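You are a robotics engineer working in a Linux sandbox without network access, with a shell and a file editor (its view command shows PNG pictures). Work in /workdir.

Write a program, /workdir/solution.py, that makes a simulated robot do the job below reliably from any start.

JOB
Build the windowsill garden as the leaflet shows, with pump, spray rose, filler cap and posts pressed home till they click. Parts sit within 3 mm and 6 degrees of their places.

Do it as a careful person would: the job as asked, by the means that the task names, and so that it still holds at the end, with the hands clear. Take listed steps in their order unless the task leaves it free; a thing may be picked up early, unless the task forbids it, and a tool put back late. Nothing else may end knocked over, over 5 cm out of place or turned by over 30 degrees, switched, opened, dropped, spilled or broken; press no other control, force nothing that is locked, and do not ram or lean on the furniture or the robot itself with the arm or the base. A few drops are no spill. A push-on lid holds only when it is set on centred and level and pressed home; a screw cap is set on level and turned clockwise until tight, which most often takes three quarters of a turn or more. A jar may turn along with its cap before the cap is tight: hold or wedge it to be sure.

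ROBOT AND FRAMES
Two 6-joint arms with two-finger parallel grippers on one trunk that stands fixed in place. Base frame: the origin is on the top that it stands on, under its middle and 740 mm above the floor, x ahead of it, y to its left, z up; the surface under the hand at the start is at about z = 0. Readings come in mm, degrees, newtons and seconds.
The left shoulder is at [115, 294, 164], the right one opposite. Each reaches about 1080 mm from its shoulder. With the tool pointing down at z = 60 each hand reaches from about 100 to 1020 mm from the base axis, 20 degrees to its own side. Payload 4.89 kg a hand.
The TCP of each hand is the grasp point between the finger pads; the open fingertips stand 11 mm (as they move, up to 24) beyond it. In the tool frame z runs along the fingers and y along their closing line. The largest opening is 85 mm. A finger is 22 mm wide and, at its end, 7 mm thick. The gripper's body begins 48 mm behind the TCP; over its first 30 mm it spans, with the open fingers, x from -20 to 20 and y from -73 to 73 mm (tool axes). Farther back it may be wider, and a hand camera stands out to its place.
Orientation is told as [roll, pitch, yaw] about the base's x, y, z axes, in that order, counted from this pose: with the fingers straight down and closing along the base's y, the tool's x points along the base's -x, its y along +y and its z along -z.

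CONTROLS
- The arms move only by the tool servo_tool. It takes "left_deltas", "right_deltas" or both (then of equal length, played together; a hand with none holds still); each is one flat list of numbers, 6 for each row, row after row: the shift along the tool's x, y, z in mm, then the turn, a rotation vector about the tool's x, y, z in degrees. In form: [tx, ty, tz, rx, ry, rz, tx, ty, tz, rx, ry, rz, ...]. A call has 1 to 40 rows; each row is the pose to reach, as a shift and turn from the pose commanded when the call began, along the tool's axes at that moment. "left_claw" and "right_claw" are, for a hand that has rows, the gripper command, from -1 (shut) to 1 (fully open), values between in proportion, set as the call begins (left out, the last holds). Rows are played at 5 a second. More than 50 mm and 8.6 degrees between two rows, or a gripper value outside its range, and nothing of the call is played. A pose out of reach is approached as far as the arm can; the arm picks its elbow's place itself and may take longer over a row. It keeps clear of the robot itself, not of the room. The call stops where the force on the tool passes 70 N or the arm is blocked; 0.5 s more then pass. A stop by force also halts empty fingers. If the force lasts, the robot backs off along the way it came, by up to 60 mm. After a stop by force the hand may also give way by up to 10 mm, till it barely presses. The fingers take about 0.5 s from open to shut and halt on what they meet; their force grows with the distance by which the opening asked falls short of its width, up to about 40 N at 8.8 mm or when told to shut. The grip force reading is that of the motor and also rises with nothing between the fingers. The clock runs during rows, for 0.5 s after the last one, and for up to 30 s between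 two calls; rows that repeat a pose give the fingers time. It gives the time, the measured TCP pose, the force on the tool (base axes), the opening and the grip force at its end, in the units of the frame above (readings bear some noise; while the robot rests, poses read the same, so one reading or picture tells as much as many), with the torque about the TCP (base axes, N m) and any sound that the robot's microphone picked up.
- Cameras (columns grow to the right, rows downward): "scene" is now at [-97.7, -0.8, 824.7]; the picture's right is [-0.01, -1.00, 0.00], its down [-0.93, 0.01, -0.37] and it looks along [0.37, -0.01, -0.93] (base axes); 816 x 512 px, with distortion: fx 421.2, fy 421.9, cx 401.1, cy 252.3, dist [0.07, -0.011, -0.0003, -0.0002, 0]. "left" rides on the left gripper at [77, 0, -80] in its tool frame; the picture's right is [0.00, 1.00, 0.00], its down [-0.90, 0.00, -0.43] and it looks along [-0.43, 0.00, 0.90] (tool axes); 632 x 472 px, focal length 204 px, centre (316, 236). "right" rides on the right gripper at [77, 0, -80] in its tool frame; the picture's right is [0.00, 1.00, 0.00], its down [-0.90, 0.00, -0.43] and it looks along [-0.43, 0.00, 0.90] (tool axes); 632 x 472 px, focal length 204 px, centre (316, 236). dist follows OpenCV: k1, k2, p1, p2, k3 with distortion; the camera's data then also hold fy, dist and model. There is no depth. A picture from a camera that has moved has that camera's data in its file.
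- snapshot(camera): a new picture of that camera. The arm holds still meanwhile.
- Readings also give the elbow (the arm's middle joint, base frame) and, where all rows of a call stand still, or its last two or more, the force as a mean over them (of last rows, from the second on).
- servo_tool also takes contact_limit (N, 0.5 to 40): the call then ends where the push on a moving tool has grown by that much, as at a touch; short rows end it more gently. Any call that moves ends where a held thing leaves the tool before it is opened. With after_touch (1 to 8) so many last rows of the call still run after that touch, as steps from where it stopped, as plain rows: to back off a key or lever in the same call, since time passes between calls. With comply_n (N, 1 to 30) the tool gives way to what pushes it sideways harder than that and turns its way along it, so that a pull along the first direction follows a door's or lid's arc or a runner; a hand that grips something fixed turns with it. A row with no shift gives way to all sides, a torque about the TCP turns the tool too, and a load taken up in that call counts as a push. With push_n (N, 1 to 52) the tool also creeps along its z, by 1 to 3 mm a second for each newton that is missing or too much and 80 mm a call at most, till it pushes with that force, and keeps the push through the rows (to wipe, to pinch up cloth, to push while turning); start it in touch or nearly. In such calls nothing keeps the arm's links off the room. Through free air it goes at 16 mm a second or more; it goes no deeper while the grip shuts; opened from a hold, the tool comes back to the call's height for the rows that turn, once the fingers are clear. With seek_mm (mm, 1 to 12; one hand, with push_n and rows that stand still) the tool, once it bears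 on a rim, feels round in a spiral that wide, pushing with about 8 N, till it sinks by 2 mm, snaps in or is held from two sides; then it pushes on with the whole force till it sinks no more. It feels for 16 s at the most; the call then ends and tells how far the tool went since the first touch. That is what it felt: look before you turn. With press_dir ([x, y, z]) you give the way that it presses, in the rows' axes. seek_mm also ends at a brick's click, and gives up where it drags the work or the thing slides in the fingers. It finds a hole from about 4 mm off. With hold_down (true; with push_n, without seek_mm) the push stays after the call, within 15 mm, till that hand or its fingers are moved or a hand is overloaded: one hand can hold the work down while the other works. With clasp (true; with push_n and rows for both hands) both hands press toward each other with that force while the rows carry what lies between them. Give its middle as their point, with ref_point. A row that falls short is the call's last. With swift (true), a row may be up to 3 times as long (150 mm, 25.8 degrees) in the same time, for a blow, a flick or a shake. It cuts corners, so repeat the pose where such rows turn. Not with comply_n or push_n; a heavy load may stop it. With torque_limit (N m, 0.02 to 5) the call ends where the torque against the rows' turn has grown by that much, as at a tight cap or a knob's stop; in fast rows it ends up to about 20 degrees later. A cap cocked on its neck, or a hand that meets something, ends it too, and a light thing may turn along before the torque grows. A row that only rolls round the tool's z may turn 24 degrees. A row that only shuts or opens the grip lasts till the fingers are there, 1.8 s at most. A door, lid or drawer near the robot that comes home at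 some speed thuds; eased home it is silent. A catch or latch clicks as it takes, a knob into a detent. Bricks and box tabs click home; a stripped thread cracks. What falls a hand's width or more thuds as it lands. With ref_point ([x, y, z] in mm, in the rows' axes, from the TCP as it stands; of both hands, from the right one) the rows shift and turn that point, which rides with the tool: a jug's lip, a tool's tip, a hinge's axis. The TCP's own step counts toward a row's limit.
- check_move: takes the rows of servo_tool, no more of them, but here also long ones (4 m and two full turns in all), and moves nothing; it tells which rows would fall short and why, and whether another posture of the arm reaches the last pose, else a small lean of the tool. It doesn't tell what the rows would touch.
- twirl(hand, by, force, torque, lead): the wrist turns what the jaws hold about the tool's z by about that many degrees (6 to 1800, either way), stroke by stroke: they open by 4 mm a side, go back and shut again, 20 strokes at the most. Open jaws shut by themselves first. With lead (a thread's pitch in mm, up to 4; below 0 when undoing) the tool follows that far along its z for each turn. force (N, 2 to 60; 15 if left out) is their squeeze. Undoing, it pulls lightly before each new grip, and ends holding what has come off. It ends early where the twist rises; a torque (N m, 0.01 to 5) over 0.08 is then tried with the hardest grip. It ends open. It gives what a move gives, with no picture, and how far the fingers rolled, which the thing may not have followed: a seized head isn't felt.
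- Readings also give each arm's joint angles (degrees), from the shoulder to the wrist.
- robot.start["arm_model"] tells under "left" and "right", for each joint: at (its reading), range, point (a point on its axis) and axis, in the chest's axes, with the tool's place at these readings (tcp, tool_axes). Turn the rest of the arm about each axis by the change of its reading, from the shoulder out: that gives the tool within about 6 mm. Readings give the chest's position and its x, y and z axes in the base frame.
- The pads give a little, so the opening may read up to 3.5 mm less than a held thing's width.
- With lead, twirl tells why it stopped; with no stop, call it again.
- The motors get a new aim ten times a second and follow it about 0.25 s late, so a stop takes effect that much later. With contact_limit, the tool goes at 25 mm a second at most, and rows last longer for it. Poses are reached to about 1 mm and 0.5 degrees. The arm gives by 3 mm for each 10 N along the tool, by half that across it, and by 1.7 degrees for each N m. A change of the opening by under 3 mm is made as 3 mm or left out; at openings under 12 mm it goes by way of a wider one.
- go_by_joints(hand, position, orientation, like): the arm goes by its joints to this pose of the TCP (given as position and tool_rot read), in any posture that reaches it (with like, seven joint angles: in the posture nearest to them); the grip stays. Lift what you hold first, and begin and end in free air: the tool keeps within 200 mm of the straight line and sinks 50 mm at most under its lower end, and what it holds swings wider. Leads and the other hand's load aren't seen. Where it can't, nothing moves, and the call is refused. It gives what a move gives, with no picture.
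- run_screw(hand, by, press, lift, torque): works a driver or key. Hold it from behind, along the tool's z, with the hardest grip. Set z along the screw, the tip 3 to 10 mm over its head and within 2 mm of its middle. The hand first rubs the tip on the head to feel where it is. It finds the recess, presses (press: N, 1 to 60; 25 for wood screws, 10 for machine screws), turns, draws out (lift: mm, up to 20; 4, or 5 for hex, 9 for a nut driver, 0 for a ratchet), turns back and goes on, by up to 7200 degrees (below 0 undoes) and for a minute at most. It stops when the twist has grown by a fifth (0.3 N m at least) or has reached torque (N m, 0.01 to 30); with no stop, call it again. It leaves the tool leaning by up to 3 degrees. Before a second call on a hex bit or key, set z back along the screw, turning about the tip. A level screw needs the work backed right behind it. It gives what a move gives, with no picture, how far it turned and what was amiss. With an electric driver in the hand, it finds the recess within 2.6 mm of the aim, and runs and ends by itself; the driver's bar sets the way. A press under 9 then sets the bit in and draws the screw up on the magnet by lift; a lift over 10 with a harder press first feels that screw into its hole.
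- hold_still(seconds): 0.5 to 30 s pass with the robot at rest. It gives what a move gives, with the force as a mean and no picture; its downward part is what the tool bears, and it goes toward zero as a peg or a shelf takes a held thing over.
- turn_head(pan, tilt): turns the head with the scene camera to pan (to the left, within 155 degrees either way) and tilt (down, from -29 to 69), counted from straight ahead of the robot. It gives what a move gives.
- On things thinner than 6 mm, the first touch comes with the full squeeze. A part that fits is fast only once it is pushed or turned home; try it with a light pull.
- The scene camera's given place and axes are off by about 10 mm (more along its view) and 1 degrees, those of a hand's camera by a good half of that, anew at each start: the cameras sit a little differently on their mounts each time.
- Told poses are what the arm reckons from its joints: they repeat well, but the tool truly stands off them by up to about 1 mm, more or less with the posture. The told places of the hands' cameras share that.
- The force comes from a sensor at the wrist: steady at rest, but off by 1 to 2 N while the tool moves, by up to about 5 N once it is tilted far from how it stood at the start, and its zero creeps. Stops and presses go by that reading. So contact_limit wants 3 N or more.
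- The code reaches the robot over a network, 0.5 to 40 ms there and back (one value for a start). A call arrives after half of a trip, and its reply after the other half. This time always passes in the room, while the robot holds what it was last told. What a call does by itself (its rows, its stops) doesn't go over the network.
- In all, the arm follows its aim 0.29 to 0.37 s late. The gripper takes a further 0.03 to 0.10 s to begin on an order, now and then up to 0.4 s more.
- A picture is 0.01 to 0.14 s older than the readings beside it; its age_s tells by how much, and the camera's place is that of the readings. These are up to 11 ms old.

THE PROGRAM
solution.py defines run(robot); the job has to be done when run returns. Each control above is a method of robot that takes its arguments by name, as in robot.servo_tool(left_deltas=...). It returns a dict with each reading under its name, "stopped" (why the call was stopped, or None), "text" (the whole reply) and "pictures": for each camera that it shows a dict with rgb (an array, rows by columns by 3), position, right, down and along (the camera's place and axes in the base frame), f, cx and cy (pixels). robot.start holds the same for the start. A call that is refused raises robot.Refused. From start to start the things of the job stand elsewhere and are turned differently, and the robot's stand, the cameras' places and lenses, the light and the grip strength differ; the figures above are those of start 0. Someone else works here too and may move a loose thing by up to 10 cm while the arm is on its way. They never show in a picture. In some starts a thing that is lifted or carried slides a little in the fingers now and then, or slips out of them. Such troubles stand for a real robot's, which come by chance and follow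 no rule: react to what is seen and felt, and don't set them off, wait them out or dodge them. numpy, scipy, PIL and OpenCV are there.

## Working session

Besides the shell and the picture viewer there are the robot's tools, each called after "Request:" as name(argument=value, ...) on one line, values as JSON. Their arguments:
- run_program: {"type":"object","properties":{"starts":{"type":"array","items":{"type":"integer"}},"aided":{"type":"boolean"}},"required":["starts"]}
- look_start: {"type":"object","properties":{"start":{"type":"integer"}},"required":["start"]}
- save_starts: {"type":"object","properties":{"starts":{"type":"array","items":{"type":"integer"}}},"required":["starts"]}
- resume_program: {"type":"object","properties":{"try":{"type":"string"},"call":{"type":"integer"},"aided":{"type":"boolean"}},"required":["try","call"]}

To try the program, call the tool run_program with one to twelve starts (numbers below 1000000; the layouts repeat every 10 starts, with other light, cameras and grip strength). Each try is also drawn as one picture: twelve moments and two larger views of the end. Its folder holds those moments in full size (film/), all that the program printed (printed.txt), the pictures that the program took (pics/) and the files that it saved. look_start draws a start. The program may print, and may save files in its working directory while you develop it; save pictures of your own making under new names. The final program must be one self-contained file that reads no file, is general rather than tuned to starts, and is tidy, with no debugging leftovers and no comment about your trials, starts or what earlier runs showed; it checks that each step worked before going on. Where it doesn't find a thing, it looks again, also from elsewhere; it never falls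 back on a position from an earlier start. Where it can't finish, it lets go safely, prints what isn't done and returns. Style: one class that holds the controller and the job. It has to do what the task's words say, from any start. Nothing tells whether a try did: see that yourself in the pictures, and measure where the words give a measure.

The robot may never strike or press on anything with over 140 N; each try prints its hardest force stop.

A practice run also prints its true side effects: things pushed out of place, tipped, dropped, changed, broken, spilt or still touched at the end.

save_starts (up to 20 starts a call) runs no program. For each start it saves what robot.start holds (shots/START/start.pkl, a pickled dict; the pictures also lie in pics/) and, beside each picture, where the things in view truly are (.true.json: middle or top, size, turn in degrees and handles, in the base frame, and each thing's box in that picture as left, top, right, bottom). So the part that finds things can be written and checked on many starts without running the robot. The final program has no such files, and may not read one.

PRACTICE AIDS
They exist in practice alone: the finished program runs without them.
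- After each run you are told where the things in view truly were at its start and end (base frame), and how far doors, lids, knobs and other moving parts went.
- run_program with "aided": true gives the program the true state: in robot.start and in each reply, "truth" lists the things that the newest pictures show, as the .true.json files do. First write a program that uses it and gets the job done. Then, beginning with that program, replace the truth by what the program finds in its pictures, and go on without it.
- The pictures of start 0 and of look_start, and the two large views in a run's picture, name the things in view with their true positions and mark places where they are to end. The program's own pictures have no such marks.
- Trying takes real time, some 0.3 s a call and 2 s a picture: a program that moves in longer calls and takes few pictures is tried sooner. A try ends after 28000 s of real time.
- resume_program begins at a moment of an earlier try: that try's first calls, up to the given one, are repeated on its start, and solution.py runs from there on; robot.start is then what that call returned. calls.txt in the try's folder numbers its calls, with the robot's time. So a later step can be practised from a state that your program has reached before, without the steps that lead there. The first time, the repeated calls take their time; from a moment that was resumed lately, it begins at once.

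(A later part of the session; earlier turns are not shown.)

```bash
cd /workdir; cat src/20_arm.py src/30_motion.py
```

```text
    # ------------------------------------------------------------------ arm model

    @staticmethod
    def mirror(hand):
        return np.diag([1.0, 1.0 if hand == 'right' else -1.0, 1.0, 1.0])

    def links(self, hand, joints):
        """The poses of shoulder, upper arm, forearm, wrist and tool for a stack of joint angles."""
        q = np.atleast_2d(joints).T
        shoulder = shift(*SHOULDER) @ turn('z', q[0])
        upper = shoulder @ turn('y', q[1])
        fore = upper @ shift(z=UPPER_ARM) @ turn('y', q[2])
        wrist = fore @ shift(0, WRIST_SIDE, FOREARM) @ turn('y', -q[3])
        tool = wrist @ shift(WRIST_LINK) @ turn('x', 90 - q[4]) @ turn('z', -q[5]) @ DOWNWARD @ shift(z=HAND_LENGTH)
        side = self.mirror(hand)
        return [side @ shoulder, side @ upper, side @ fore, side @ wrist, side @ tool @ side]

    def postures(self, hand, poses):
        """The joint angles that put the tool at each pose; NaN where it is out of reach."""
        side = self.mirror(hand)
        poses = side @ np.reshape(poses, (-1, 4, 4)) @ side
        centre = poses[:, :3, 3] - HAND_LENGTH * poses[:, :3, 2] - SHOULDER
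        with np.errstate(invalid='ignore'):
            radial = np.sqrt(centre[:, 0] ** 2 + centre[:, 1] ** 2 - WRIST_SIDE ** 2)
            pan = np.degrees(np.arctan2(centre[:, 1], centre[:, 0]) - np.arctan2(WRIST_SIDE, radial))
            rest = turn('z', -pan) @ poses @ DOWNWARD
            pitch = np.arctan2(rest[:, 0, 2], rest[:, 2, 2])
            out, up = radial - WRIST_LINK * np.cos(pitch), centre[:, 2] + WRIST_LINK * np.sin(pitch)
            elbow = np.arccos((out ** 2 + up ** 2 - UPPER_ARM ** 2 - FOREARM ** 2) / (2 * UPPER_ARM * FOREARM))
            lift = np.arctan2(out, up) - np.arctan2(FOREARM * np.sin(elbow), UPPER_ARM + FOREARM * np.cos(elbow))
            joints = np.degrees(np.stack([np.radians(wrap(pan)), lift, elbow, lift + elbow - pitch,
                                          np.arccos(np.clip(-rest[:, 1, 2], -1, 1)),
                                          -np.arctan2(rest[:, 1, 0], rest[:, 1, 1])], 1))
            joints[~((joints >= JOINT_LOW) & (joints <= JOINT_HIGH)).all(1) | (radial < 40)] = np.nan
        return joints

    @staticmethod
    def hand_balls(opening):
        """Balls that cover the fingers, the gripper's body and the camera, in the tool frame."""
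        tip, inner = fingertip(opening), opening / 2
        finger = np.r_[balls([-7.5, inner + 3.5, tip - 3.5], [7.5, inner + 3.5, tip - 3.5], 3.8, 3),
                       balls([-4.5, inner + 6.5, tip - 13], [-4.5, inner + 6.5, tip - 35], 7, 3),
                       balls([4.5, inner + 6.5, tip - 13], [4.5, inner + 6.5, tip - 35], 7, 3),
                       [[0, inner + 16, tip - 54, 16], [0, 52, -72, 21], [0, 18, -72, 24]]]
        body = np.r_[balls([0, 0, -115], [0, 0, -185], 42, 3), [[-42, 0, -105, 28], [81, 0, -100, 22], [52, 0, -114, 14]]]
        return np.r_[finger, finger * [1, -1, 1, 1], body]

    def arm_balls(self, hand, joints, opening, load=None):
        """Centres and radii of the balls that cover shoulder, upper arm, forearm, wrist and hand."""
        covers = [np.r_[balls([0, 0, -90], [0, 0, 0], 66, 3), balls([0, 50, 0], [0, 160, 0], 62, 3)],
                  np.r_[balls([0, 138, 60], [0, 138, 365], 52, 7), balls([0, 25, 425], [0, 165, 425], 60, 3)],
                  np.r_[[[0, 7, 55, 54]], balls([0, 7, 105], [0, 7, 345], 43, 6)],
                  np.r_[balls([0, -140, 0], [0, -45, 0], 43, 3), balls([-20, 0, 0], [105, 0, 0], 44, 4)],
                  np.r_[self.hand_balls(opening), balls([0, 0, -220], [0, 0, -260], 43, 2)]]
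        if load is not None:
            covers[-1] = np.r_[covers[-1], load]
        return [(carry(link, cover[:, :3]), cover[:, 3]) for link, cover in zip(self.links(hand, joints), covers)]

    def clearance(self, hand, joints, blocks, opening=FULL_OPENING, load=None, floor=0.0, beside=PARKED):
        """The least gap to the blocks, the floor and the robot itself, for each set of joint angles.

        beside is the posture of the other arm.
        """
        shoulder, upper, fore, wrist, tool = self.arm_balls(hand, joints, opening, load)
        others = self.arm_balls(self.other(hand), beside, FULL_OPENING)
        centres = np.concatenate([part[0] for part in (upper, fore, wrist, tool)], 1)
        radii = np.concatenate([part[1] for part in (upper, fore, wrist, tool)])
        # The links get more room than the fingers.
        radii = radii + np.where(radii > 30, 10.0, 0.0)
        gaps = [(distance_to_blocks(centres, blocks).min(-1) - radii).min(-1),
                (distance_to_blocks(shoulder[0][:, -1], blocks) - shoulder[1][-1]).min(-1),
                (centres[..., 2] - radii).min(-1) - floor,
                gap_between(centres, radii, np.concatenate([part[0] for part in others], 1),
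                            np.concatenate([part[1] for part in others])) - 25]
        for outer, inner in ((tool, fore), (tool, upper), (tool, shoulder), (wrist, upper), (wrist, shoulder),
                             (fore, shoulder)):
            gaps.append(gap_between(*outer, *inner) - (18 if outer is tool else 6))
        return np.min(gaps, 0)

    # ------------------------------------------------------------------ planning

    @staticmethod
    def between(start, end, step=2.0):
        count = int(np.abs((end - start) * JOINT_WEIGHT).max() / step) + 2
        return np.linspace(start, end, count)

    def at_height(self, hand, joints, low, high=np.inf):
        """The posture with the tool brought between two heights, drawn in toward the shoulder if need be."""
        pose = self.links(hand, joints)[-1][0]
        inward = carry(self.mirror(hand), [SHOULDER])[0, :2] - pose[:2, 3]
        rise = np.clip(pose[2, 3], low, high) - pose[2, 3]
        found = self.postures(hand, [shift(*inward * drawn / norm(inward), rise) @ pose for drawn in (0, 40, 90, 160)])
        return np.r_[found[np.isfinite(found).all(1)], [joints]][0]

    def plan(self, hand, goal, load):
        """Corner points of a clear way through joint space, or None. A load is carried low where that can be done."""
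        start, blocks = self.joints(hand), self.obstacles()

        def gaps(joints, floor=PART_HEIGHT):
            return self.clearance(hand, joints, blocks, self.opening(hand), load, floor, self.joints(self.other(hand)))

        def free(a, b):
            way = self.between(a, b, 1.0)
            # Close to an end that lies in a narrow place, the way may be as narrow as that end.
            needed = np.full(len(way), TRAVEL_MARGIN)
            for end, gap in zip((start, goal), ends):
                needed = np.minimum(needed, gap - 0.5 + np.abs((way - end) * JOINT_WEIGHT).max(1))
            slopes = np.radians(np.cumsum(way[:, 1:4] * [1, 1, -1], 1))
            if (np.sin(slopes) @ [UPPER_ARM, FOREARM, WRIST_LINK]).min() < 35:
                return False
            return (self.links(hand, way)[-1][:, 2, 3].max() < ceiling
                    and all((gaps(way[k::4]) >= needed[k::4]).all() for k in range(min(4, len(way)))))

        if gaps(goal, 0.0)[0] < 0:
            return None
        ends, level = gaps([start, goal]), self.links(hand, [start, goal])[-1][:, 2, 3].max(initial=170)
        for ceiling in [level + 70] * (load is not None) + [np.inf]:
            for height in (-np.inf, 130, 170, 220, 280, 350, 430, 520):
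                way = [start, self.at_height(hand, start, height), self.at_height(hand, goal, height), goal]
                if all(free(a, b) for a, b in zip(way, way[1:])):
                    return self.straighten(way, free)
            way = self.explore(hand, start, goal, free, ceiling)
            if way:
                return self.straighten(way, free)
        return None

    def explore(self, hand, start, goal, free, ceiling):
        """Grows a tree of free moves from each end until the two meet."""
        trees = [[[start]], [[goal]]]
        for tree, root in zip(trees, (start, goal)):
            # Folded up, the arm can swing past the mast.
            folded = [np.r_[root[0], -33, elbow, elbow - 33, 90, root[5]] for elbow in (135, 110, 85)]
            for aim in [self.at_height(hand, root, height) for height in (130, 220, 350)] + folded:
                tree += [way + [aim] for way in tree if free(way[-1], aim)][:1]
        for attempt in range(1500):
            growing, meeting = trees[::1 - 2 * (attempt % 2)]
            aim = self.random.uniform(JOINT_LOW, JOINT_HIGH)
            if attempt % 4 < 2:
                aim = self.random.normal(growing[self.random.integers(len(growing))][-1], 10 / JOINT_WEIGHT)
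            aim[3:5] = self.random.normal([aim[1] + aim[2], 90], 15)
            aim = self.at_height(hand, np.clip(aim, JOINT_LOW, JOINT_HIGH), 120, ceiling - 30)
            for tree in (growing, meeting):
                spans = norm((np.array([way[-1] for way in tree]) - aim) * JOINT_WEIGHT)
                near = tree[spans.argmin()]
                if tree is growing:
                    aim = near[-1] + (aim - near[-1]) * min(1.0, self.random.uniform(5, 35) / spans.min())
                if not free(near[-1], aim):
                    break
                tree.append(near + [aim])
            else:
                return trees[0][-1] + trees[1][-1][-2::-1]
        return None

    @staticmethod
    def straighten(way, free):
        kept, index = [way[0]], 0
        while index < len(way) - 1:
            index = next(k for k in range(len(way) - 1, index, -1) if k == index + 1 or free(way[index], way[k]))
            kept.append(way[index])
        return kept

    # ------------------------------------------------------------------ readings and motion

    @staticmethod
    def other(hand):
        return 'left' if hand == 'right' else 'right'

    def tool(self, hand):
        pose = shift(*self.state[hand + '_position'])
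        pose[:3, :3] = Rotation.from_euler('xyz', self.state[hand + '_tool_rot'], degrees=True).as_matrix()
        return pose @ DOWNWARD

    def joints(self, hand):
        return np.delete(np.array(self.state[hand + '_joint angles'], float), 2)

    def opening(self, hand):
        return float(self.state[hand + '_finger_gap'])

    def force(self, hand):
        return np.array(self.state.get(hand + '_mean force', self.state[hand + '_ft_force']), float)

    def load(self, hand):
        """The force on a hand beyond what it read when it last rested in free air."""
        return self.force(hand) - self.unloaded[hand]

    def call(self, control, **arguments):
        self.state = getattr(self.robot, control)(**arguments)
        self.heard += self.state.get('heard') or ''

    def rest(self, hand):
        """Lets a hand come to rest in free air."""
        self.call('hold_still', seconds=0.5)
        self.aim[hand], self.unloaded[hand] = self.tool(hand), self.force(hand)

    def play(self, hand, poses, opening=None, **options):
        """Plays tool poses as the rows of servo_tool; tells why it was stopped, or None."""
        if opening is not None:
            options[hand + '_claw'] = float(np.clip(2 * opening / FULL_OPENING - 1, -1, 1))
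        while len(poses):
            rows = np.array([untwist(inverse(self.aim[hand]) @ pose) for pose in poses[:40]])
            # Near half a turn the rotation vectors of the rows jump apart, so a new call begins there.
            count = 1 + np.append(norm(np.diff(rows[:, 3:], axis=0)) > 8.3, True).argmax()
            options[hand + '_deltas'] = [round(float(value), 4) for value in rows[:count].ravel()]
            self.call('servo_tool', **options)
            self.aim[hand], poses, stopped = poses[count - 1], poses[count:], self.state['stopped']
            if stopped:
                self.aim[hand] = self.tool(hand) @ shift(*-GIVE * (self.load(hand) @ self.tool(hand)[:3, :3]))
                if self.carried and 'left the tool' in stopped:
                    raise InterruptedError(stopped)
                return stopped
            if OUT_OF_REACH in self.state['text']:
                self.rest(hand)
                return OUT_OF_REACH
        return None

    def glide(self, hand, goal, step=20.0, **options):
        """Moves the tool along a straight line."""
        start = self.aim[hand]
        move = untwist(inverse(start) @ goal)
        count = int(max(norm(move[:3]) / step, norm(move[3:]) / 5.0)) + 1
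        return self.play(hand, [start @ twist(move * k / count) for k in range(1, count + 1)] + [goal], **options)

    def set_opening(self, hand, opening):
        return self.play(hand, [self.aim[hand]] * 3, opening)

    def follow(self, hand, way, pace):
        """Moves along corner points in joint space, easing into each; pace is the longest row in mm."""
        rows = []
        for start, end in zip(way, way[1:]):
            joints = self.between(start, end, 0.5)
            poses = self.links(hand, joints)[-1]
            steps = np.array([untwist(inverse(a) @ b) for a, b in zip(poses, poses[1:])])
            effort = np.max([norm(steps[:, :3]) / pace, norm(steps[:, 3:]) / 7.0,
                             np.abs(np.diff(joints, axis=0)).max(1) / 9.0], 0)
            done = np.r_[0, np.cumsum(effort)]
            speeds = np.r_[0.35, 0.7, np.ones(max(int(done[-1]) - 1, 0)), 0.7, 0.35]
            shares = np.interp(np.cumsum(speeds) / speeds.sum() * done[-1], done, np.linspace(0, 1, len(done)))
            rows += list(self.links(hand, start + shares[:, None] * (end - start))[-1])
        return self.play(hand, rows + rows[-1:])

    def travel(self, hand, goal, load=None):
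        """Takes the tool to a pose on a way that is clear of all that is known."""
        target = self.postures(hand, goal)[0]
        for _ in range(2 if np.isfinite(target).all() else 0):
            way = self.plan(hand, target, load)
            stopped = self.follow(hand, way, 45.0 if load is None else 35.0) if way else OUT_OF_REACH
            if stopped != OUT_OF_REACH:
                return stopped is None
        return False

    def parked(self, hand, posture=PARKED):
        return np.abs(self.joints(hand) - posture).max() < 3

    def park(self, hand, posture=PARKED):
        return self.parked(hand, posture) or self.travel(hand, self.links(hand, posture)[-1][0])

    def make_way(self, hand, beside=PARKED):
        """Parks the other arm, if need be after this one."""
        return self.park(self.other(hand), beside) or self.park(hand) and self.park(self.other(hand), beside)

    def rise(self, hand):
        """Lifts a hand straight out of surroundings that are not known yet."""
        pose = self.tool(hand)
        inward = carry(self.mirror(hand), [SHOULDER])[0, :2] - pose[:2, 3]
        drawn = inward * max(1 - 560 / norm(inward), 0)
        self.glide(hand, shift(z=max(340 - pose[2, 3], 0)) @ pose, 40)
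        self.glide(hand, shift(*drawn, 470 - pose[2, 3]) @ pose, 40)
```

```bash
cd /workdir; cat src/40_vision.py
```

```text
    # ------------------------------------------------------------------ pictures and model fitting

    def make_view(self, hand, picture):
        axes = np.stack([picture[name] for name in ('right', 'down', 'along')], 1)
        told = shift(*picture['position'])
        told[:3, :3] = Rotation.from_matrix(axes).as_matrix()
        return SimpleNamespace(hand=hand, told=told, tool=self.tool(hand), opening=self.opening(hand),
                               joints={name: self.joints(name) for name in HANDS},
                               focal=np.array([picture['f'], picture.get('fy', picture['f'])]),
                               centre=np.array([picture['cx'], picture['cy']]) - 0.5,
                               lens=np.array(picture.get('dist', np.zeros(5)), float),
                               rgb=np.array(picture['rgb']), maps={})

    def snap(self, hand):
        self.rest(hand)
        self.views.append(self.make_view(hand, self.robot.snapshot(camera=hand)['pictures'][hand]))
        return self.views[-1]

    def camera(self, view):
        return view.told @ self.mount[view.hand]

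    def project(self, view, points, camera=None):
        """Pixel places of points; far outside the picture for those behind the camera."""
        camera = self.camera(view) if camera is None else camera
        local = (points - camera[:3, 3]) @ camera[:3, :3]
        flat = np.where(local[..., 2:] > 5, local[..., :2] / np.maximum(local[..., 2:], 5), 9.0)
        if view.lens.any():
            squared = np.minimum((flat ** 2).sum(-1, keepdims=True), 4.0)
            flat = flat * (1 + view.lens[0] * squared + view.lens[1] * squared ** 2)
        return flat * view.focal + view.centre

    @staticmethod
    def sample(image, pixels):
        """An image's values at pixel places of any array shape."""
        flat = np.reshape(pixels, (-1, 2)).astype(np.float32)
        padded = np.resize(flat, (len(flat) // 1024 + 1, 1024, 2))
        values = cv2.remap(image, padded, None, cv2.INTER_LINEAR, borderMode=cv2.BORDER_REPLICATE)
        return values.reshape((-1,) + image.shape[2:])[:len(flat)].reshape(pixels.shape[:-1] + image.shape[2:])

    @staticmethod
    def contrast(view):
        """The picture as brightness and two stressed colour differences, smoothed."""
        if 'contrast' not in view.maps:
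            mix = np.array([[0.33, 0.34, 0.33], [0.7, -0.7, 0.0], [0.3, 0.3, -0.6]], np.float32)
            view.maps['contrast'] = cv2.GaussianBlur(view.rgb.astype(np.float32) @ mix.T, (0, 0), 0.6)
        return view.maps['contrast']

    def unhidden(self, view):
        """The mask of the pixels that are clear of the hand's own fingers."""
        height, width = view.rgb.shape[:2]
        if 'fingers' not in view.maps:
            mask = np.zeros((height, width), np.uint8)
            mask[3:-3, 3:-3] = 1
            tip, inner = fingertip(view.opening), view.opening / 2
            pieces = [[(x, y, z) for x in (-12.5, 12.5) for y in (inner - 1.5, inner + 14) for z in (tip + 1.5, tip - 40)],
                      [(x, y, z) for x in (-20, 20) for y, z in ((inner - 2, tip - 38), (inner + 32, tip - 42),
                                                                 (75, -75), (10, -70))],
                      [(x, y, z) for x in (-38, 38) for y in (0, 40) for z in (-72, -90)] + [(0, 0, -46), (0, 30, -46)]]
            for piece in pieces:
                for side in (-1, 1):
                    corners = self.project(view, carry(view.tool, np.multiply(piece, [1, side, 1])))
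                    cv2.fillConvexPoly(mask, cv2.convexHull(corners.round().astype(np.int32)), 0)
            view.maps['fingers'] = mask
        return view.maps['fingers']

    def uncovered(self, view, pixels):
        return self.sample(self.unhidden(view), pixels) > 0

    @staticmethod
    def outline(form, eye):
        """The edges of a shape that can be seen from a point, both in the shape's own frame."""
        edges = [form.edges]
        for low_radius, bottom, high_radius, top in form.cones:
            slope = (high_radius - low_radius) / (top - bottom)
            cosine = (low_radius + slope * (eye[2] - bottom)) / max(norm(eye[:2]), 1e-6)
            if abs(cosine) < 0.9:
                for angle in np.arctan2(eye[1], eye[0]) + np.arccos(cosine) * np.array([-1, 1]):
                    out = np.array([np.cos(angle), np.sin(angle), 0])
                    edges.append(line(low_radius * out + bottom * UP, high_radius * out + top * UP))
        edges = np.concatenate(edges)
        if form.hollow:
            return edges
        rays = eye - edges[:, :3]
        steps = np.r_[np.arange(2.0, 30, 2.0), np.arange(30.0, 150, 3.0)][:, None]
        depth = distance_to_blocks(edges[:, None, :3] + steps * (rays / norm(rays)[:, None])[:, None], form.blocks)
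        return edges[depth.min(axis=(1, 2)) > -0.4]

    def in_sight(self, view, points, blocks):
        """Whether points lie in the picture with none of the blocks before them."""
        seen = self.uncovered(view, self.project(view, points))
        if len(blocks) and seen.any():
            eye = self.camera(view)[:3, 3]
            rays = points[seen][:, None] + np.linspace(0.02, 0.9, 28)[:, None] * (eye - points[seen])[:, None]
            near = distance_to_blocks(rays[::6], blocks).min(axis=(0, 1)) < 40
            if near.any():
                seen[seen] = distance_to_blocks(rays, blocks[near]).min(axis=(1, 2)) > 0.0
        return seen

    def cross_edges(self, view, pose, form, offsets, blocks):
        """The visible edges of a shape, their pixel places and normals, and the picture's slopes across them."""
        edges = self.outline(form, carry(inverse(pose), [self.camera(view)[:3, 3]])[0])
        edges = edges[self.in_sight(view, carry(pose, edges[:, :3]), blocks)]
        pixels = self.project(view, carry(pose, edges[:, :3]))
        along = self.project(view, carry(pose, edges[:, :3] + edges[:, 3:])) - pixels
        along /= np.maximum(norm(along), 1e-6)[:, None]
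        across = along[:, ::-1] * [-1, 1]
        places = (pixels[:, None, None] + across[:, None, None] * offsets[:, None, None]
                  + along[:, None, None] * np.array([-1.2, 0, 1.2])[:, None])
        profile = self.sample(self.contrast(view), places).mean(2)
        level = profile[..., 0].mean(1, keepdims=True) + 40
        return edges, pixels, across, norm(profile[:, 2:] - profile[:, :-2]) / level

    def clarity(self, views, pose, form, *ignored):
        """The share of a shape's edges that stand out from their surroundings, however faint they are."""
        offsets = np.arange(-7, 7.1, 0.5)
        slopes = np.concatenate([self.cross_edges(view, pose, form, offsets, self.screens(view, *ignored))[-1]
                                 for view in views])
        if not len(slopes):
            return 0.0
        near = slopes[:, np.abs(offsets[1:-1]) <= 1].max(1)
        around = np.percentile(slopes[:, np.abs(offsets[1:-1]) >= 2], 60, axis=1)
        return np.clip((near - 1.3 * around) / (0.6 * near + 0.004), 0, 1).sum() / (len(slopes) + 3)

    def match_edges(self, view, pose, form, reach, blocks=()):
        """Looks across each visible edge of a shape for the nearest strong edge in the picture."""
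        offsets = np.arange(-reach - 1.5, reach + 1.6, 0.5)
        edges, pixels, across, strength = self.cross_edges(view, pose, form, offsets, blocks)
        before, here, after = strength[:, :-2], strength[:, 1:-1], strength[:, 2:]
        merit = np.where((here >= before) & (here > after), here / (here + 0.08), 0)
        merit = merit * np.exp(-0.5 * (offsets[2:-2] / (0.6 * reach + 0.3)) ** 2)
        rows, best = np.arange(len(edges)), merit.argmax(1)
        before, here, after = before[rows, best], here[rows, best], after[rows, best]
        found = offsets[2:-2][best] + 0.25 * (after - before) / np.maximum(2 * here - before - after, 1e-6)
        weight = np.where(merit[rows, best] > 0, here ** 2 / (here ** 2 + 0.025 ** 2), 0)
        found = np.where(weight > 0, found, 0)
        return SimpleNamespace(view=view, edges=edges, pixels=pixels + across * found[:, None], across=across,
                               weight=weight, offset=found)

    def trace(self, view, thing):
        """A shape made of those edges of a thing that a picture shows, each set just where it is seen."""
        match = self.match_edges(view, thing.pose, thing.form, 2, self.screens(view, thing))
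        camera = inverse(thing.pose) @ self.camera(view)
        depth = (match.edges[:, :3] - camera[:3, 3]) @ camera[:3, 2]
        match.edges[:, :3] += (match.across * (match.offset * depth)[:, None] / view.focal) @ camera[:3, :2].T
        return SimpleNamespace(edges=match.edges[match.weight > 0.4], cones=(), hollow=True)

    def misfit(self, match, pose, camera=None, softness=0.6):
        """Weighted pixel distances to the matched edges, with large ones softened."""
        away = ((self.project(match.view, carry(pose, match.edges[:, :3]), camera) - match.pixels) * match.across).sum(1)
        return np.sign(away) * np.sqrt(match.weight * np.log1p((away / softness) ** 2))

    def fit(self, views, pose, form, spread, reaches=(5, 3, 1.5), ignored=(), frame=None):
        """Fits a shape's pose to the pictures; also tells the share of its edges that the pictures bear out.

        spread is the doubt about each of the three shifts and turns, in the given frame or at the shape's origin.
        """
        frame = shift(*pose[:3, 3]) if frame is None else frame
        spread, local = np.array(spread, float), inverse(frame) @ pose
        free = np.eye(6)[spread > 0] * spread

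        def posed(values):
            return frame @ twist(values @ free) @ local

        def matched(values, reach):
            return [self.match_edges(view, posed(values), form, reach, blocks) for view, blocks in zip(views, screens)]

        values, screens = np.zeros(len(free)), [self.screens(view, *ignored) for view in views]
        for reach in reaches:
            matches = matched(values, reach)
            values = least_squares(lambda trial: np.concatenate(
                [trial] + [self.misfit(match, posed(trial), None, 0.3 * reach) for match in matches]),
                values, max_nfev=12).x
        return posed(values), self.support(matched(values, 1.5))

    def edge_map(self, view, slack):
        """For eight directions, how much more of an edge lies within slack pixels than is usual nearby."""
        if ('edges', slack) not in view.maps:
            image = cv2.GaussianBlur(self.contrast(view), (0, 0), 0.55)
            level = cv2.blur(image[..., 0], (9, 9)) + 40
            dx, dy = (cv2.Sobel(image, cv2.CV_32F, a, 1 - a, scale=1 / 8) for a in (1, 0))
            xx, xy, yy = (cv2.GaussianBlur((a * b).sum(-1), (0, 0), 0.7) for a, b in ((dx, dx), (dx, dy), (dy, dy)))
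            disc = cv2.getStructuringElement(cv2.MORPH_ELLIPSE, (2 * slack + 1,) * 2)
            layers = []
            for angle in np.arange(8) * np.pi / 8:
                cos, sin = float(np.cos(angle)), float(np.sin(angle))
                along = np.sqrt(np.maximum(cos * cos * xx + 2 * cos * sin * xy + sin * sin * yy, 0))
                across = np.sqrt(np.maximum(xx + yy - along ** 2, 0))
                strength = np.maximum(across - 1.5 * along, 0) / level
                layer = cv2.dilate(strength / (strength + 0.015), disc)
                layers.append(layer - 0.7 * cv2.GaussianBlur(layer, (0, 0), 5 + slack))
            view.maps['edges', slack] = (np.array(layers) * 125).astype(np.int8)
        return view.maps['edges', slack]

    def edge_evidence(self, view, poses, edges, slack):
        """For each pose, the summed edge strength along the given edges and the number of them in the picture."""
        total, count = [], []
        layers = self.edge_map(view, slack)
        for first in range(0, len(poses), 4000):
            some = poses[first:first + 4000]
            pixels = self.project(view, carry(some, edges[:, :3]))
            along = self.project(view, carry(some, edges[:, :3] + edges[:, 3:])) - pixels
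            layer = np.rint(np.arctan2(along[..., 1], along[..., 0]) * 8 / np.pi).astype(int) % 8
            seen = self.uncovered(view, pixels)
            column, row = np.moveaxis(np.rint(pixels * seen[..., None]).astype(int), -1, 0)
            total.append((layers[layer, row, column] * seen).sum(1, dtype=float) / 125)
            count.append(seen.sum(1))
        return np.concatenate(total), np.concatenate(count)

    def rate(self, views, poses, edges, slack):
        total, count = np.sum([self.edge_evidence(view, poses, edges, slack) for view in views], 0)
        return total / (count + 0.7 * len(edges))

    def search(self, views, form, centre, reach, step, yaw_step, slack, by_colour=False):
        """The likeliest upright poses of a shape within reach (x, y, yaw) of a pose, best first."""
        def around(pose, halves, steps):
            axes = [np.arange(-int(half / by), int(half / by) + 1) * by for half, by in zip(halves, steps)]
            return pose @ flat_poses(*[axis.ravel() for axis in np.meshgrid(*axes)])

        steps = np.array([step, step, yaw_step])
        poses = around(centre, reach, steps)
        if by_colour:
            spots = carry(poses, np.linspace(form.paint.min(0), form.paint.max(0), 7))
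            colour = sum(self.sample(self.tint(view, form.colour), self.project(view, spots))
                         * self.uncovered(view, self.project(view, spots)).astype(np.float32) for view in views)
            poses = poses[np.argsort(-np.sqrt(colour).sum(1))[:8000]]
        rating, found = self.rate(views, poses, form.marks, slack), []
        for _ in range(6):
            best = poses[rating.argmax()]
            rating[(norm(poses[:, :2, 3] - best[:2, 3]) < 2.5 * step)
                   & (poses[:, :2, 0] @ best[:2, 0] > np.cos(np.radians(2.5 * yaw_step)))] = -1
            fine = around(best, steps, steps / 3)
            fine_rating = self.rate(views, fine, form.marks, slack - 2)
            found.append((fine_rating.max(), fine[fine_rating.argmax()]))
        return [pose for _, pose in sorted(found, key=lambda one: -one[0])]

    def calibrate(self, views, things, reaches):
        """Fits both cameras' mounts and the places of upright things to the same pictures."""
        scale = np.array([6.0, 6.0, 10.0, 0.8, 0.8, 0.8])
        for reach in reaches:
            matches = [(index, self.match_edges(view, thing.pose, SHAPES[thing.kind], reach, self.screens(view, thing)))
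                       for index, thing in enumerate(things) for view in views]

            def unpack(values):
                return ({hand: twist(part * scale) for hand, part in zip(HANDS, values[:12].reshape(2, 6))},
                        [thing.pose @ flat_poses(*part) for thing, part in zip(things, values[12:].reshape(-1, 3))])

            def misfits(values):
                mounts, poses = unpack(values)
                return np.concatenate([values[:12], values[12:] / 20] + [
                    self.misfit(match, poses[index], match.view.told @ mounts[match.view.hand], 0.3 * reach)
                    for index, match in matches if len(match.edges)])

            start = np.concatenate([untwist(self.mount[hand]) / scale for hand in HANDS] + [np.zeros(3 * len(things))])
            self.mount, poses = unpack(least_squares(misfits, start, max_nfev=8).x)
            for thing, pose in zip(things, poses):
                thing.pose = pose
        for view in views:
            view.maps.pop('fingers', None)
        return {hand: self.support([match for _, match in matches if match.view.hand == hand]) for hand in HANDS}

    @staticmethod
    def support(matches):
        """The share of the matched edges that lie where they were looked for."""
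        shares = np.concatenate([[]] + [match.weight * np.exp(-0.5 * match.offset ** 2) for match in matches])
        return shares.sum() / (len(shares) + 3)
```

```bash
cd /workdir; cat src/45_detect.py src/50_world.py
```

```text
    # ------------------------------------------------------------------ finding things

    def balance(self, views, table):
        """Takes the table's colour as each camera sees it."""
        grid = carry(table.pose, [(x, y, 0) for x in range(-600, 601, 40) for y in range(-440, 441, 40)])
        for hand in HANDS:
            seen = np.concatenate([self.sample(view.rgb, self.project(view, grid[self.in_sight(view, grid, ())]))
                                   for view in views if view.hand == hand])
            tone = np.log(seen[seen.max(1) < max(245, np.percentile(seen.max(1), 20))] + 12.0)
            self.table_tone[hand] = np.float32(np.median(tone - tone.mean(1, keepdims=True), 0))

    def tint(self, view, colour):
        """How much each pixel has of a colour; the step from the table to a thing of that colour is about 1."""
        if colour not in view.maps:
            tones = np.log(cv2.GaussianBlur(view.rgb, (0, 0), 0.6) + np.float32(12)) - self.table_tone[view.hand]
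            red, green, blue = np.moveaxis(tones, -1, 0)
            hues = red - green, blue - (red + green) / 2
            share = np.prod([np.clip(np.minimum(hue - low, high - hue) / 0.16 + 0.5, 0, 1)
                             for hue, (low, high) in zip(hues, COLOURS[colour])], 0)
            view.maps[colour] = np.uint8(50 * np.maximum(share * (5.6 - green) / 0.7 if colour == 'black' else share, 0))
        return view.maps[colour] / np.float32(50)

    def silhouette(self, view, pose, form):
        """Pixel places round the coloured part of a shape, and the outward directions there."""
        hulls = [cv2.convexHull(np.float32(self.project(view, carry(pose, piece))))[:, 0] for piece in form.pieces]
        found = []
        for hull in hulls:
            ring = np.r_[hull, hull[:1]]
            lengths = np.r_[0, np.cumsum(norm(np.diff(ring, axis=0)))]
            points = np.transpose([np.interp(np.arange(32) / 32 * lengths[-1], lengths, axis) for axis in ring.T])
            along = np.roll(points, -1, 0) - np.roll(points, 1, 0)
            outward = along[:, ::-1] * [1, -1] / np.maximum(norm(along), 1e-6)[:, None]
            found += [np.r_[point, way] for point, way in zip(points, outward)
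                      if all(cv2.pointPolygonTest(other, tuple(point + 1.5 * way), False) < 0 for other in hulls)]
        return np.hsplit(np.reshape(found, (-1, 4)), 2)

    def fill(self, view, pose, form, offsets=((0, 0, 0),)):
        """The share of a shape's outline at which its colour ends, for each of some small shifts."""
        points, outward = self.silhouette(view, pose, form)
        middle = carry(pose, [form.middle])
        points = points + (self.project(view, middle + offsets) - self.project(view, middle))[:, None]
        inner, outer, farther = (self.sample(self.tint(view, form.colour), points + reach * outward)
                                 for reach in (-1.7, 1.7, 4.5))
        seen = self.uncovered(view, points + 4.5 * outward)
        return (np.clip((inner - np.maximum(outer, farther)) / 0.45, 0, 1) * seen).sum(1) / (seen.sum(1) + 3)

    def remoteness(self, view, points):
        """The distance from the camera to points, counted as longer where the view of them is flat."""
        rays = self.camera(view)[:3, 3] - points
        return norm(rays) / np.clip(1.4 * rays[..., 2] / norm(rays), 0.1, 1)

    def shows(self, view, point, within=CLOSE):
        return self.remoteness(view, point) < within and self.in_sight(view, point[None], self.screens(view))[0]

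    def witnesses(self, views, pose, form, *ignored):
        """The nearest few views that show most of a shape."""
        points = carry(pose, (form.paint[::len(form.paint) // 12 + 1] + form.middle) / 2 + UP)
        ranges = [self.remoteness(view, points.mean(0)) for view in views]
        found = [(distance, view) for distance, view in sorted(zip(ranges, views), key=lambda pair: pair[0])
                 if self.in_sight(view, points, self.screens(view, *ignored)).mean() > 0.6]
        return [view for distance, view in found[:4] if distance < 2 * found[0][0]]

    def settle(self, views, pose, form, *ignored, reaches=(4, 3, 2, 1.5), leaning=False):
        """Fits a resting shape to the pictures; gives its pose and how well they bear it out."""
        spread = (5, 5, 5, 10, 10, 10) if leaning else (6, 6, 0, 0, 0, 0 if form.round and abs(pose[2, 2]) > 0.999 else 8)
        pose, support = self.fit(views, pose, form, spread, reaches, ignored, shift(*carry(pose, [form.middle])[0]))
        if len(form.ends):
            poses = pose @ flat_poses(np.arange(-110, 111), 0, 0)
            pose, support = self.fit(views, poses[self.rate(views, poses, form.ends, 1).argmax()], form, spread,
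                                     reaches[-3:], ignored)
        if form.colour is None:
            return pose, self.clarity(views, pose, form, *ignored)
        return pose, (support + np.mean([self.fill(view, pose, form) for view in views])) / 2

    def hints(self, views, form, stance, places):
        """For places on the table, how much the pictures speak for a shape there."""
        middle, sizes = carry(stance, [form.middle])[0], np.ptp(form.paint, axis=0)
        compass = circle(1.0, 0)[::2, :2]
        total, weights = np.zeros(len(places)), np.full(len(places), 0.05)
        for view in views:
            eye = self.camera(view)[:3, 3]
            ranges = norm(places + middle - eye)
            near = self.in_sight(view, places + middle, ()) & (ranges < 800)
            if not near.any():
                continue
            if form.colour:
                pixels = self.project(view, places[near] + middle)[:, None]
                inner, outer = (self.sample(self.tint(view, form.colour), pixels + compass * (
                    size * view.focal[0] / ranges[near])[:, None, None]).mean(1)
                    for size in (0.3 * sizes.min(), 0.9 * sizes.max()))
                values = np.clip(inner - outer, -0.3, 1.5)
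            elif abs(stance[2, 2]) < 0.9:
                edges = form.edges[::4]
                values = np.max([self.edge_evidence(view, flat_poses(*places[near].T[:2], yaw, places[near, 2]) @ stance,
                                                    edges, 2)[0] for yaw in range(0, 180, 15)], 0) / len(edges)
            else:
                toward = np.degrees(np.arctan2(*(eye - places[near]).T[1::-1]))
                edges = self.outline(form, np.array([400.0, 0, 500]))[::2]
                poses = flat_poses(*places[near].T[:2], toward, places[near, 2])
                values = self.edge_evidence(view, poses, edges, 1 + (eye[2] < 350))[0] / len(edges)
            weight = np.minimum(350 / self.remoteness(view, places[near]), 1) ** 2
            total[near] += weight * values
            weights[near] += weight
        return total / weights

    def lay(self, views, form, guesses, offsets):
        """The few guessed poses in which a shape best meets the pictures, each moved by the best of some offsets."""
        shifts, found = np.array([shift(*offset) for offset in offsets]), []
        for pose in guesses:
            poses, rating = shifts @ pose, 0
            for view in views:
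                eye = carry(inverse(pose), [self.camera(view)[:3, 3]])[0]
                edges = self.outline(form, eye)[::2]
                rating = rating + self.edge_evidence(view, poses, edges, 1 + (norm(eye) < 350))[0] / len(edges)
                if form.colour:
                    rating += self.fill(view, pose, form, shifts[:, :3, 3]) / 2
            found.append((rating.max(), poses[rating.argmax()]))
        return [pose for _, pose in sorted(found, key=lambda one: -one[0])[:4]]

    def identify(self, views, kind, stances, place):
        """Score, kind and pose of what best explains the pictures of a place: that part, or one that looks like it."""
        rivals = [(kind, stance) for stance in stances]
        rivals += [(RIVALS[kind], stance) for stance in SHAPES[RIVALS[kind]].stances[:2]] if kind in RIVALS else []
        views, found = self.witnesses(views, shift(*place) @ stances[0], SHAPES[kind]), [(0.0, kind, None)]
        for name, stance in rivals if views else ():
            form = SHAPES[name]
            yaws = [0] if form.round and abs(stance[2, 2]) > 0.99 else range(0, 360, 12)
            for guess in self.lay(views, form, flat_poses(*place[:2], yaws, place[2]) @ stance,
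                                  product(range(-16, 17, 2), repeat=2)):
                pose, score = self.settle(views, guess, form)
                found.append((score, name, pose))
        return max(found, key=lambda one: one[0])

    def sightings(self, views, kind, places, stances):
        """Score, kind and pose of what is seen at the places that most look like a kind of part."""
        form, found = SHAPES[kind], []
        rating = np.max([self.hints(views, form, stance, places) for stance in stances], 0)
        least = max(0.4 * rating.max(initial=0), 0.1 if form.colour else 0.04)
        while len(found) < 8 and rating.max(initial=0) > least:
            place = places[rating.argmax()]
            rating[norm(places - place) < 30] = 0
            found.append(self.identify(views, kind, stances, place))
        return [(score, name, pose) for score, name, pose in found
                if score > 0.35 and distance_to_blocks(carry(pose, [SHAPES[name].middle]), self.solids()).min() > 7]

    def leaning(self, views, kind, point):
        """Score, kind and pose of sightings near a point, for a part that may lean on something or stick in a hole."""
        form, found = SHAPES[kind], []
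        centred = shift(*-form.middle)
        middles = np.array(list(product(range(-100, 101, 5), range(-100, 101, 5), range(10, 140, 5)))) + point * [1, 1, 0]
        middles = np.concatenate([some[distance_to_blocks(some, self.solids()).min(1) > 3]
                                  for some in np.array_split(middles, 12)])
        rating = self.hints(views, form, centred, middles)
        turns = [turn('z', yaw) @ turn('y', tilt) @ turn('z', spin) for tilt in range(0, 181, 20)
                 for yaw in np.linspace(0, 360, int(1 + 17 * np.sin(np.radians(tilt))), endpoint=False)
                 for spin in range(0, 1 if form.round else 180, 45)]
        for _ in range(2):
            middle = middles[rating.argmax()]
            rating[norm(middles - middle) < 30] = -1
            seeing = self.witnesses(views, shift(*middle) @ centred, form)
            for guess in self.lay(seeing, form, shift(*middle) @ turns @ centred,
                                  product(range(-9, 10, 3), repeat=3)) if seeing else ():
                pose, score = self.settle(seeing, guess, form, reaches=(5, 4, 3, 2, 1.5), leaning=True)
                found.append((score - 0.06, kind, pose))
        return found

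    def in_seats(self, views, kind):
        """Score, kind and pose of what is seen in the open seats of a part, should it have fallen into one."""
        form, found = SHAPES[kind], []
        for seat in [self.tank.pose @ shift(*place) for name, _, place in STEPS if name == kind]:
            top = carry(seat, [form.blocks[:, 7].max() * UP])
            seeing = [view for view in views if self.shows(view, top[0])]
            if len(seeing) > 1:
                pose, support = self.fit(seeing, seat, form, (1.5, 1.5, 3, 0, 0, 0), (4, 2.5, 1.5))
                found.append((support + 0.08, kind, pose))
        return [one for one in found if one[0] > SURE]

    # ------------------------------------------------------------------ what is known of the surroundings

    @staticmethod
    def blocks_of(kind, pose):
        """Upright blocks that cover a thing at a pose."""
        blocks = SHAPES[kind].blocks.copy()
        middles = carry(pose, np.c_[blocks[:, :2], blocks[:, 6:].mean(1)])
        half = np.c_[blocks[:, 3:5], (blocks[:, 7] - blocks[:, 6]) / 2]
        yaw = heading(pose)
        if tilt_of(pose) > 8:
            yaw = np.degrees(np.arctan2(pose[1, 2], pose[0, 2]))
            half[:, :2] += blocks[:, 5:6]
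            half = half @ np.abs(turn('z', -yaw) @ pose)[:3, :3].T
            blocks[:, 5] = 0
        return np.c_[middles[:, :2], np.full(len(blocks), yaw), half[:, :2], blocks[:, 5],
                     middles[:, 2] - half[:, 2], middles[:, 2] + half[:, 2]]

    def solids(self, *ignored):
        kept = [thing for thing in self.things if not any(thing is other for other in ignored)]
        return np.concatenate([MAST] + [self.blocks_of(thing.kind, thing.pose) for thing in kept])

    def obstacles(self, *ignored):
        """Lost things still count where they were; until the table is found, so does all low space ahead."""
        if self.table is None:
            return np.r_[MAST, [block(1000, 0, 650, 1500, 0, 420)]]
        return np.concatenate([self.solids(self.carried, *ignored)]
                              + [self.blocks_of(ghost.kind, ghost.pose) for ghost in self.ghosts])

    def screens(self, view, *ignored):
        """All that may hide something in a picture, the arms included."""
        if 'arms' not in view.maps:
            view.maps['arms'] = np.array([
                drum(0.9 * radius, z - 0.8 * radius, z + 0.8 * radius, x, y) for hand in HANDS
                for centres, radii in self.arm_balls(hand, view.joints[hand], FULL_OPENING)[:4 + (hand != view.hand)]
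                for (x, y, z), radius in zip(centres[0], radii) if radius > 15])
        return np.r_[self.solids(*ignored), view.maps['arms']]

    def add(self, kind, pose, fallen=False):
        self.things.append(SimpleNamespace(kind=kind, form=SHAPES[kind], pose=pose, seat=None, fallen=fallen))
        if not self.missing(kind):
            self.ghosts = [ghost for ghost in self.ghosts if ghost.kind != kind]
        return self.things[-1]

    def lose(self, thing):
        self.things = [other for other in self.things if other is not thing]
        self.ghosts.append(thing)

    def all_of(self, kind):
        return [thing for thing in self.things if thing.kind == kind]

    def free_places(self, step, gap, *ignored):
        """A grid of places on the table that keep a gap from all that is known."""
        places = carry(self.table.pose, [(x, y, 0) for x in range(-620, 621, step) for y in range(-470, 471, step)])
        blocks = np.r_[self.solids(*ignored), [drum(70, 0, 100, SHOULDER[0], side * SHOULDER[1]) for side in (-1, 1)]]
        blocks = blocks[blocks[:, 6] < 40]
        return np.concatenate([some[distance_to_blocks(some + 8 * UP, blocks).min(1) > gap]
                               for some in np.array_split(places, len(places) // 4000 + 1)])

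    def landing_places(self):
        """A fine grid of places where a part that has fallen may lie: on the table, on the deck or in the open tank."""
        places = [self.free_places(5, 6)]
        for thing in self.all_of('deck') + [self.tank] * (self.base() is self.tank):
            level = thing.form.blocks[0, 7]
            grid = carry(thing.pose, list(product(range(-135, 136, 5), range(-65, 66, 5), [level])))
            places.append(grid[distance_to_blocks(grid + 8 * UP, self.solids()).min(1) > 6])
        return np.concatenate(places)

    def on_top(self, point):
        """A point, raised out of whatever low thing stands there."""
        column = point + np.arange(160, -1, -5)[:, None] * UP
        free = np.logical_and.accumulate(distance_to_blocks(column, self.solids()).min(1) > 7)
        return column[max(free.sum() - 1, 0)]

    def base(self):
        """The large part of the garden that is best seen from above."""
        return next((deck for deck in self.all_of('deck') if deck.seat is not None), self.tank)

    def move_garden(self, pose):
        """Takes a new pose of the garden's base, for all that is seated."""
        change = pose @ inverse(self.base().pose)
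        for thing in self.things:
            if thing.seat is not None:
                thing.pose = change @ thing.pose
```

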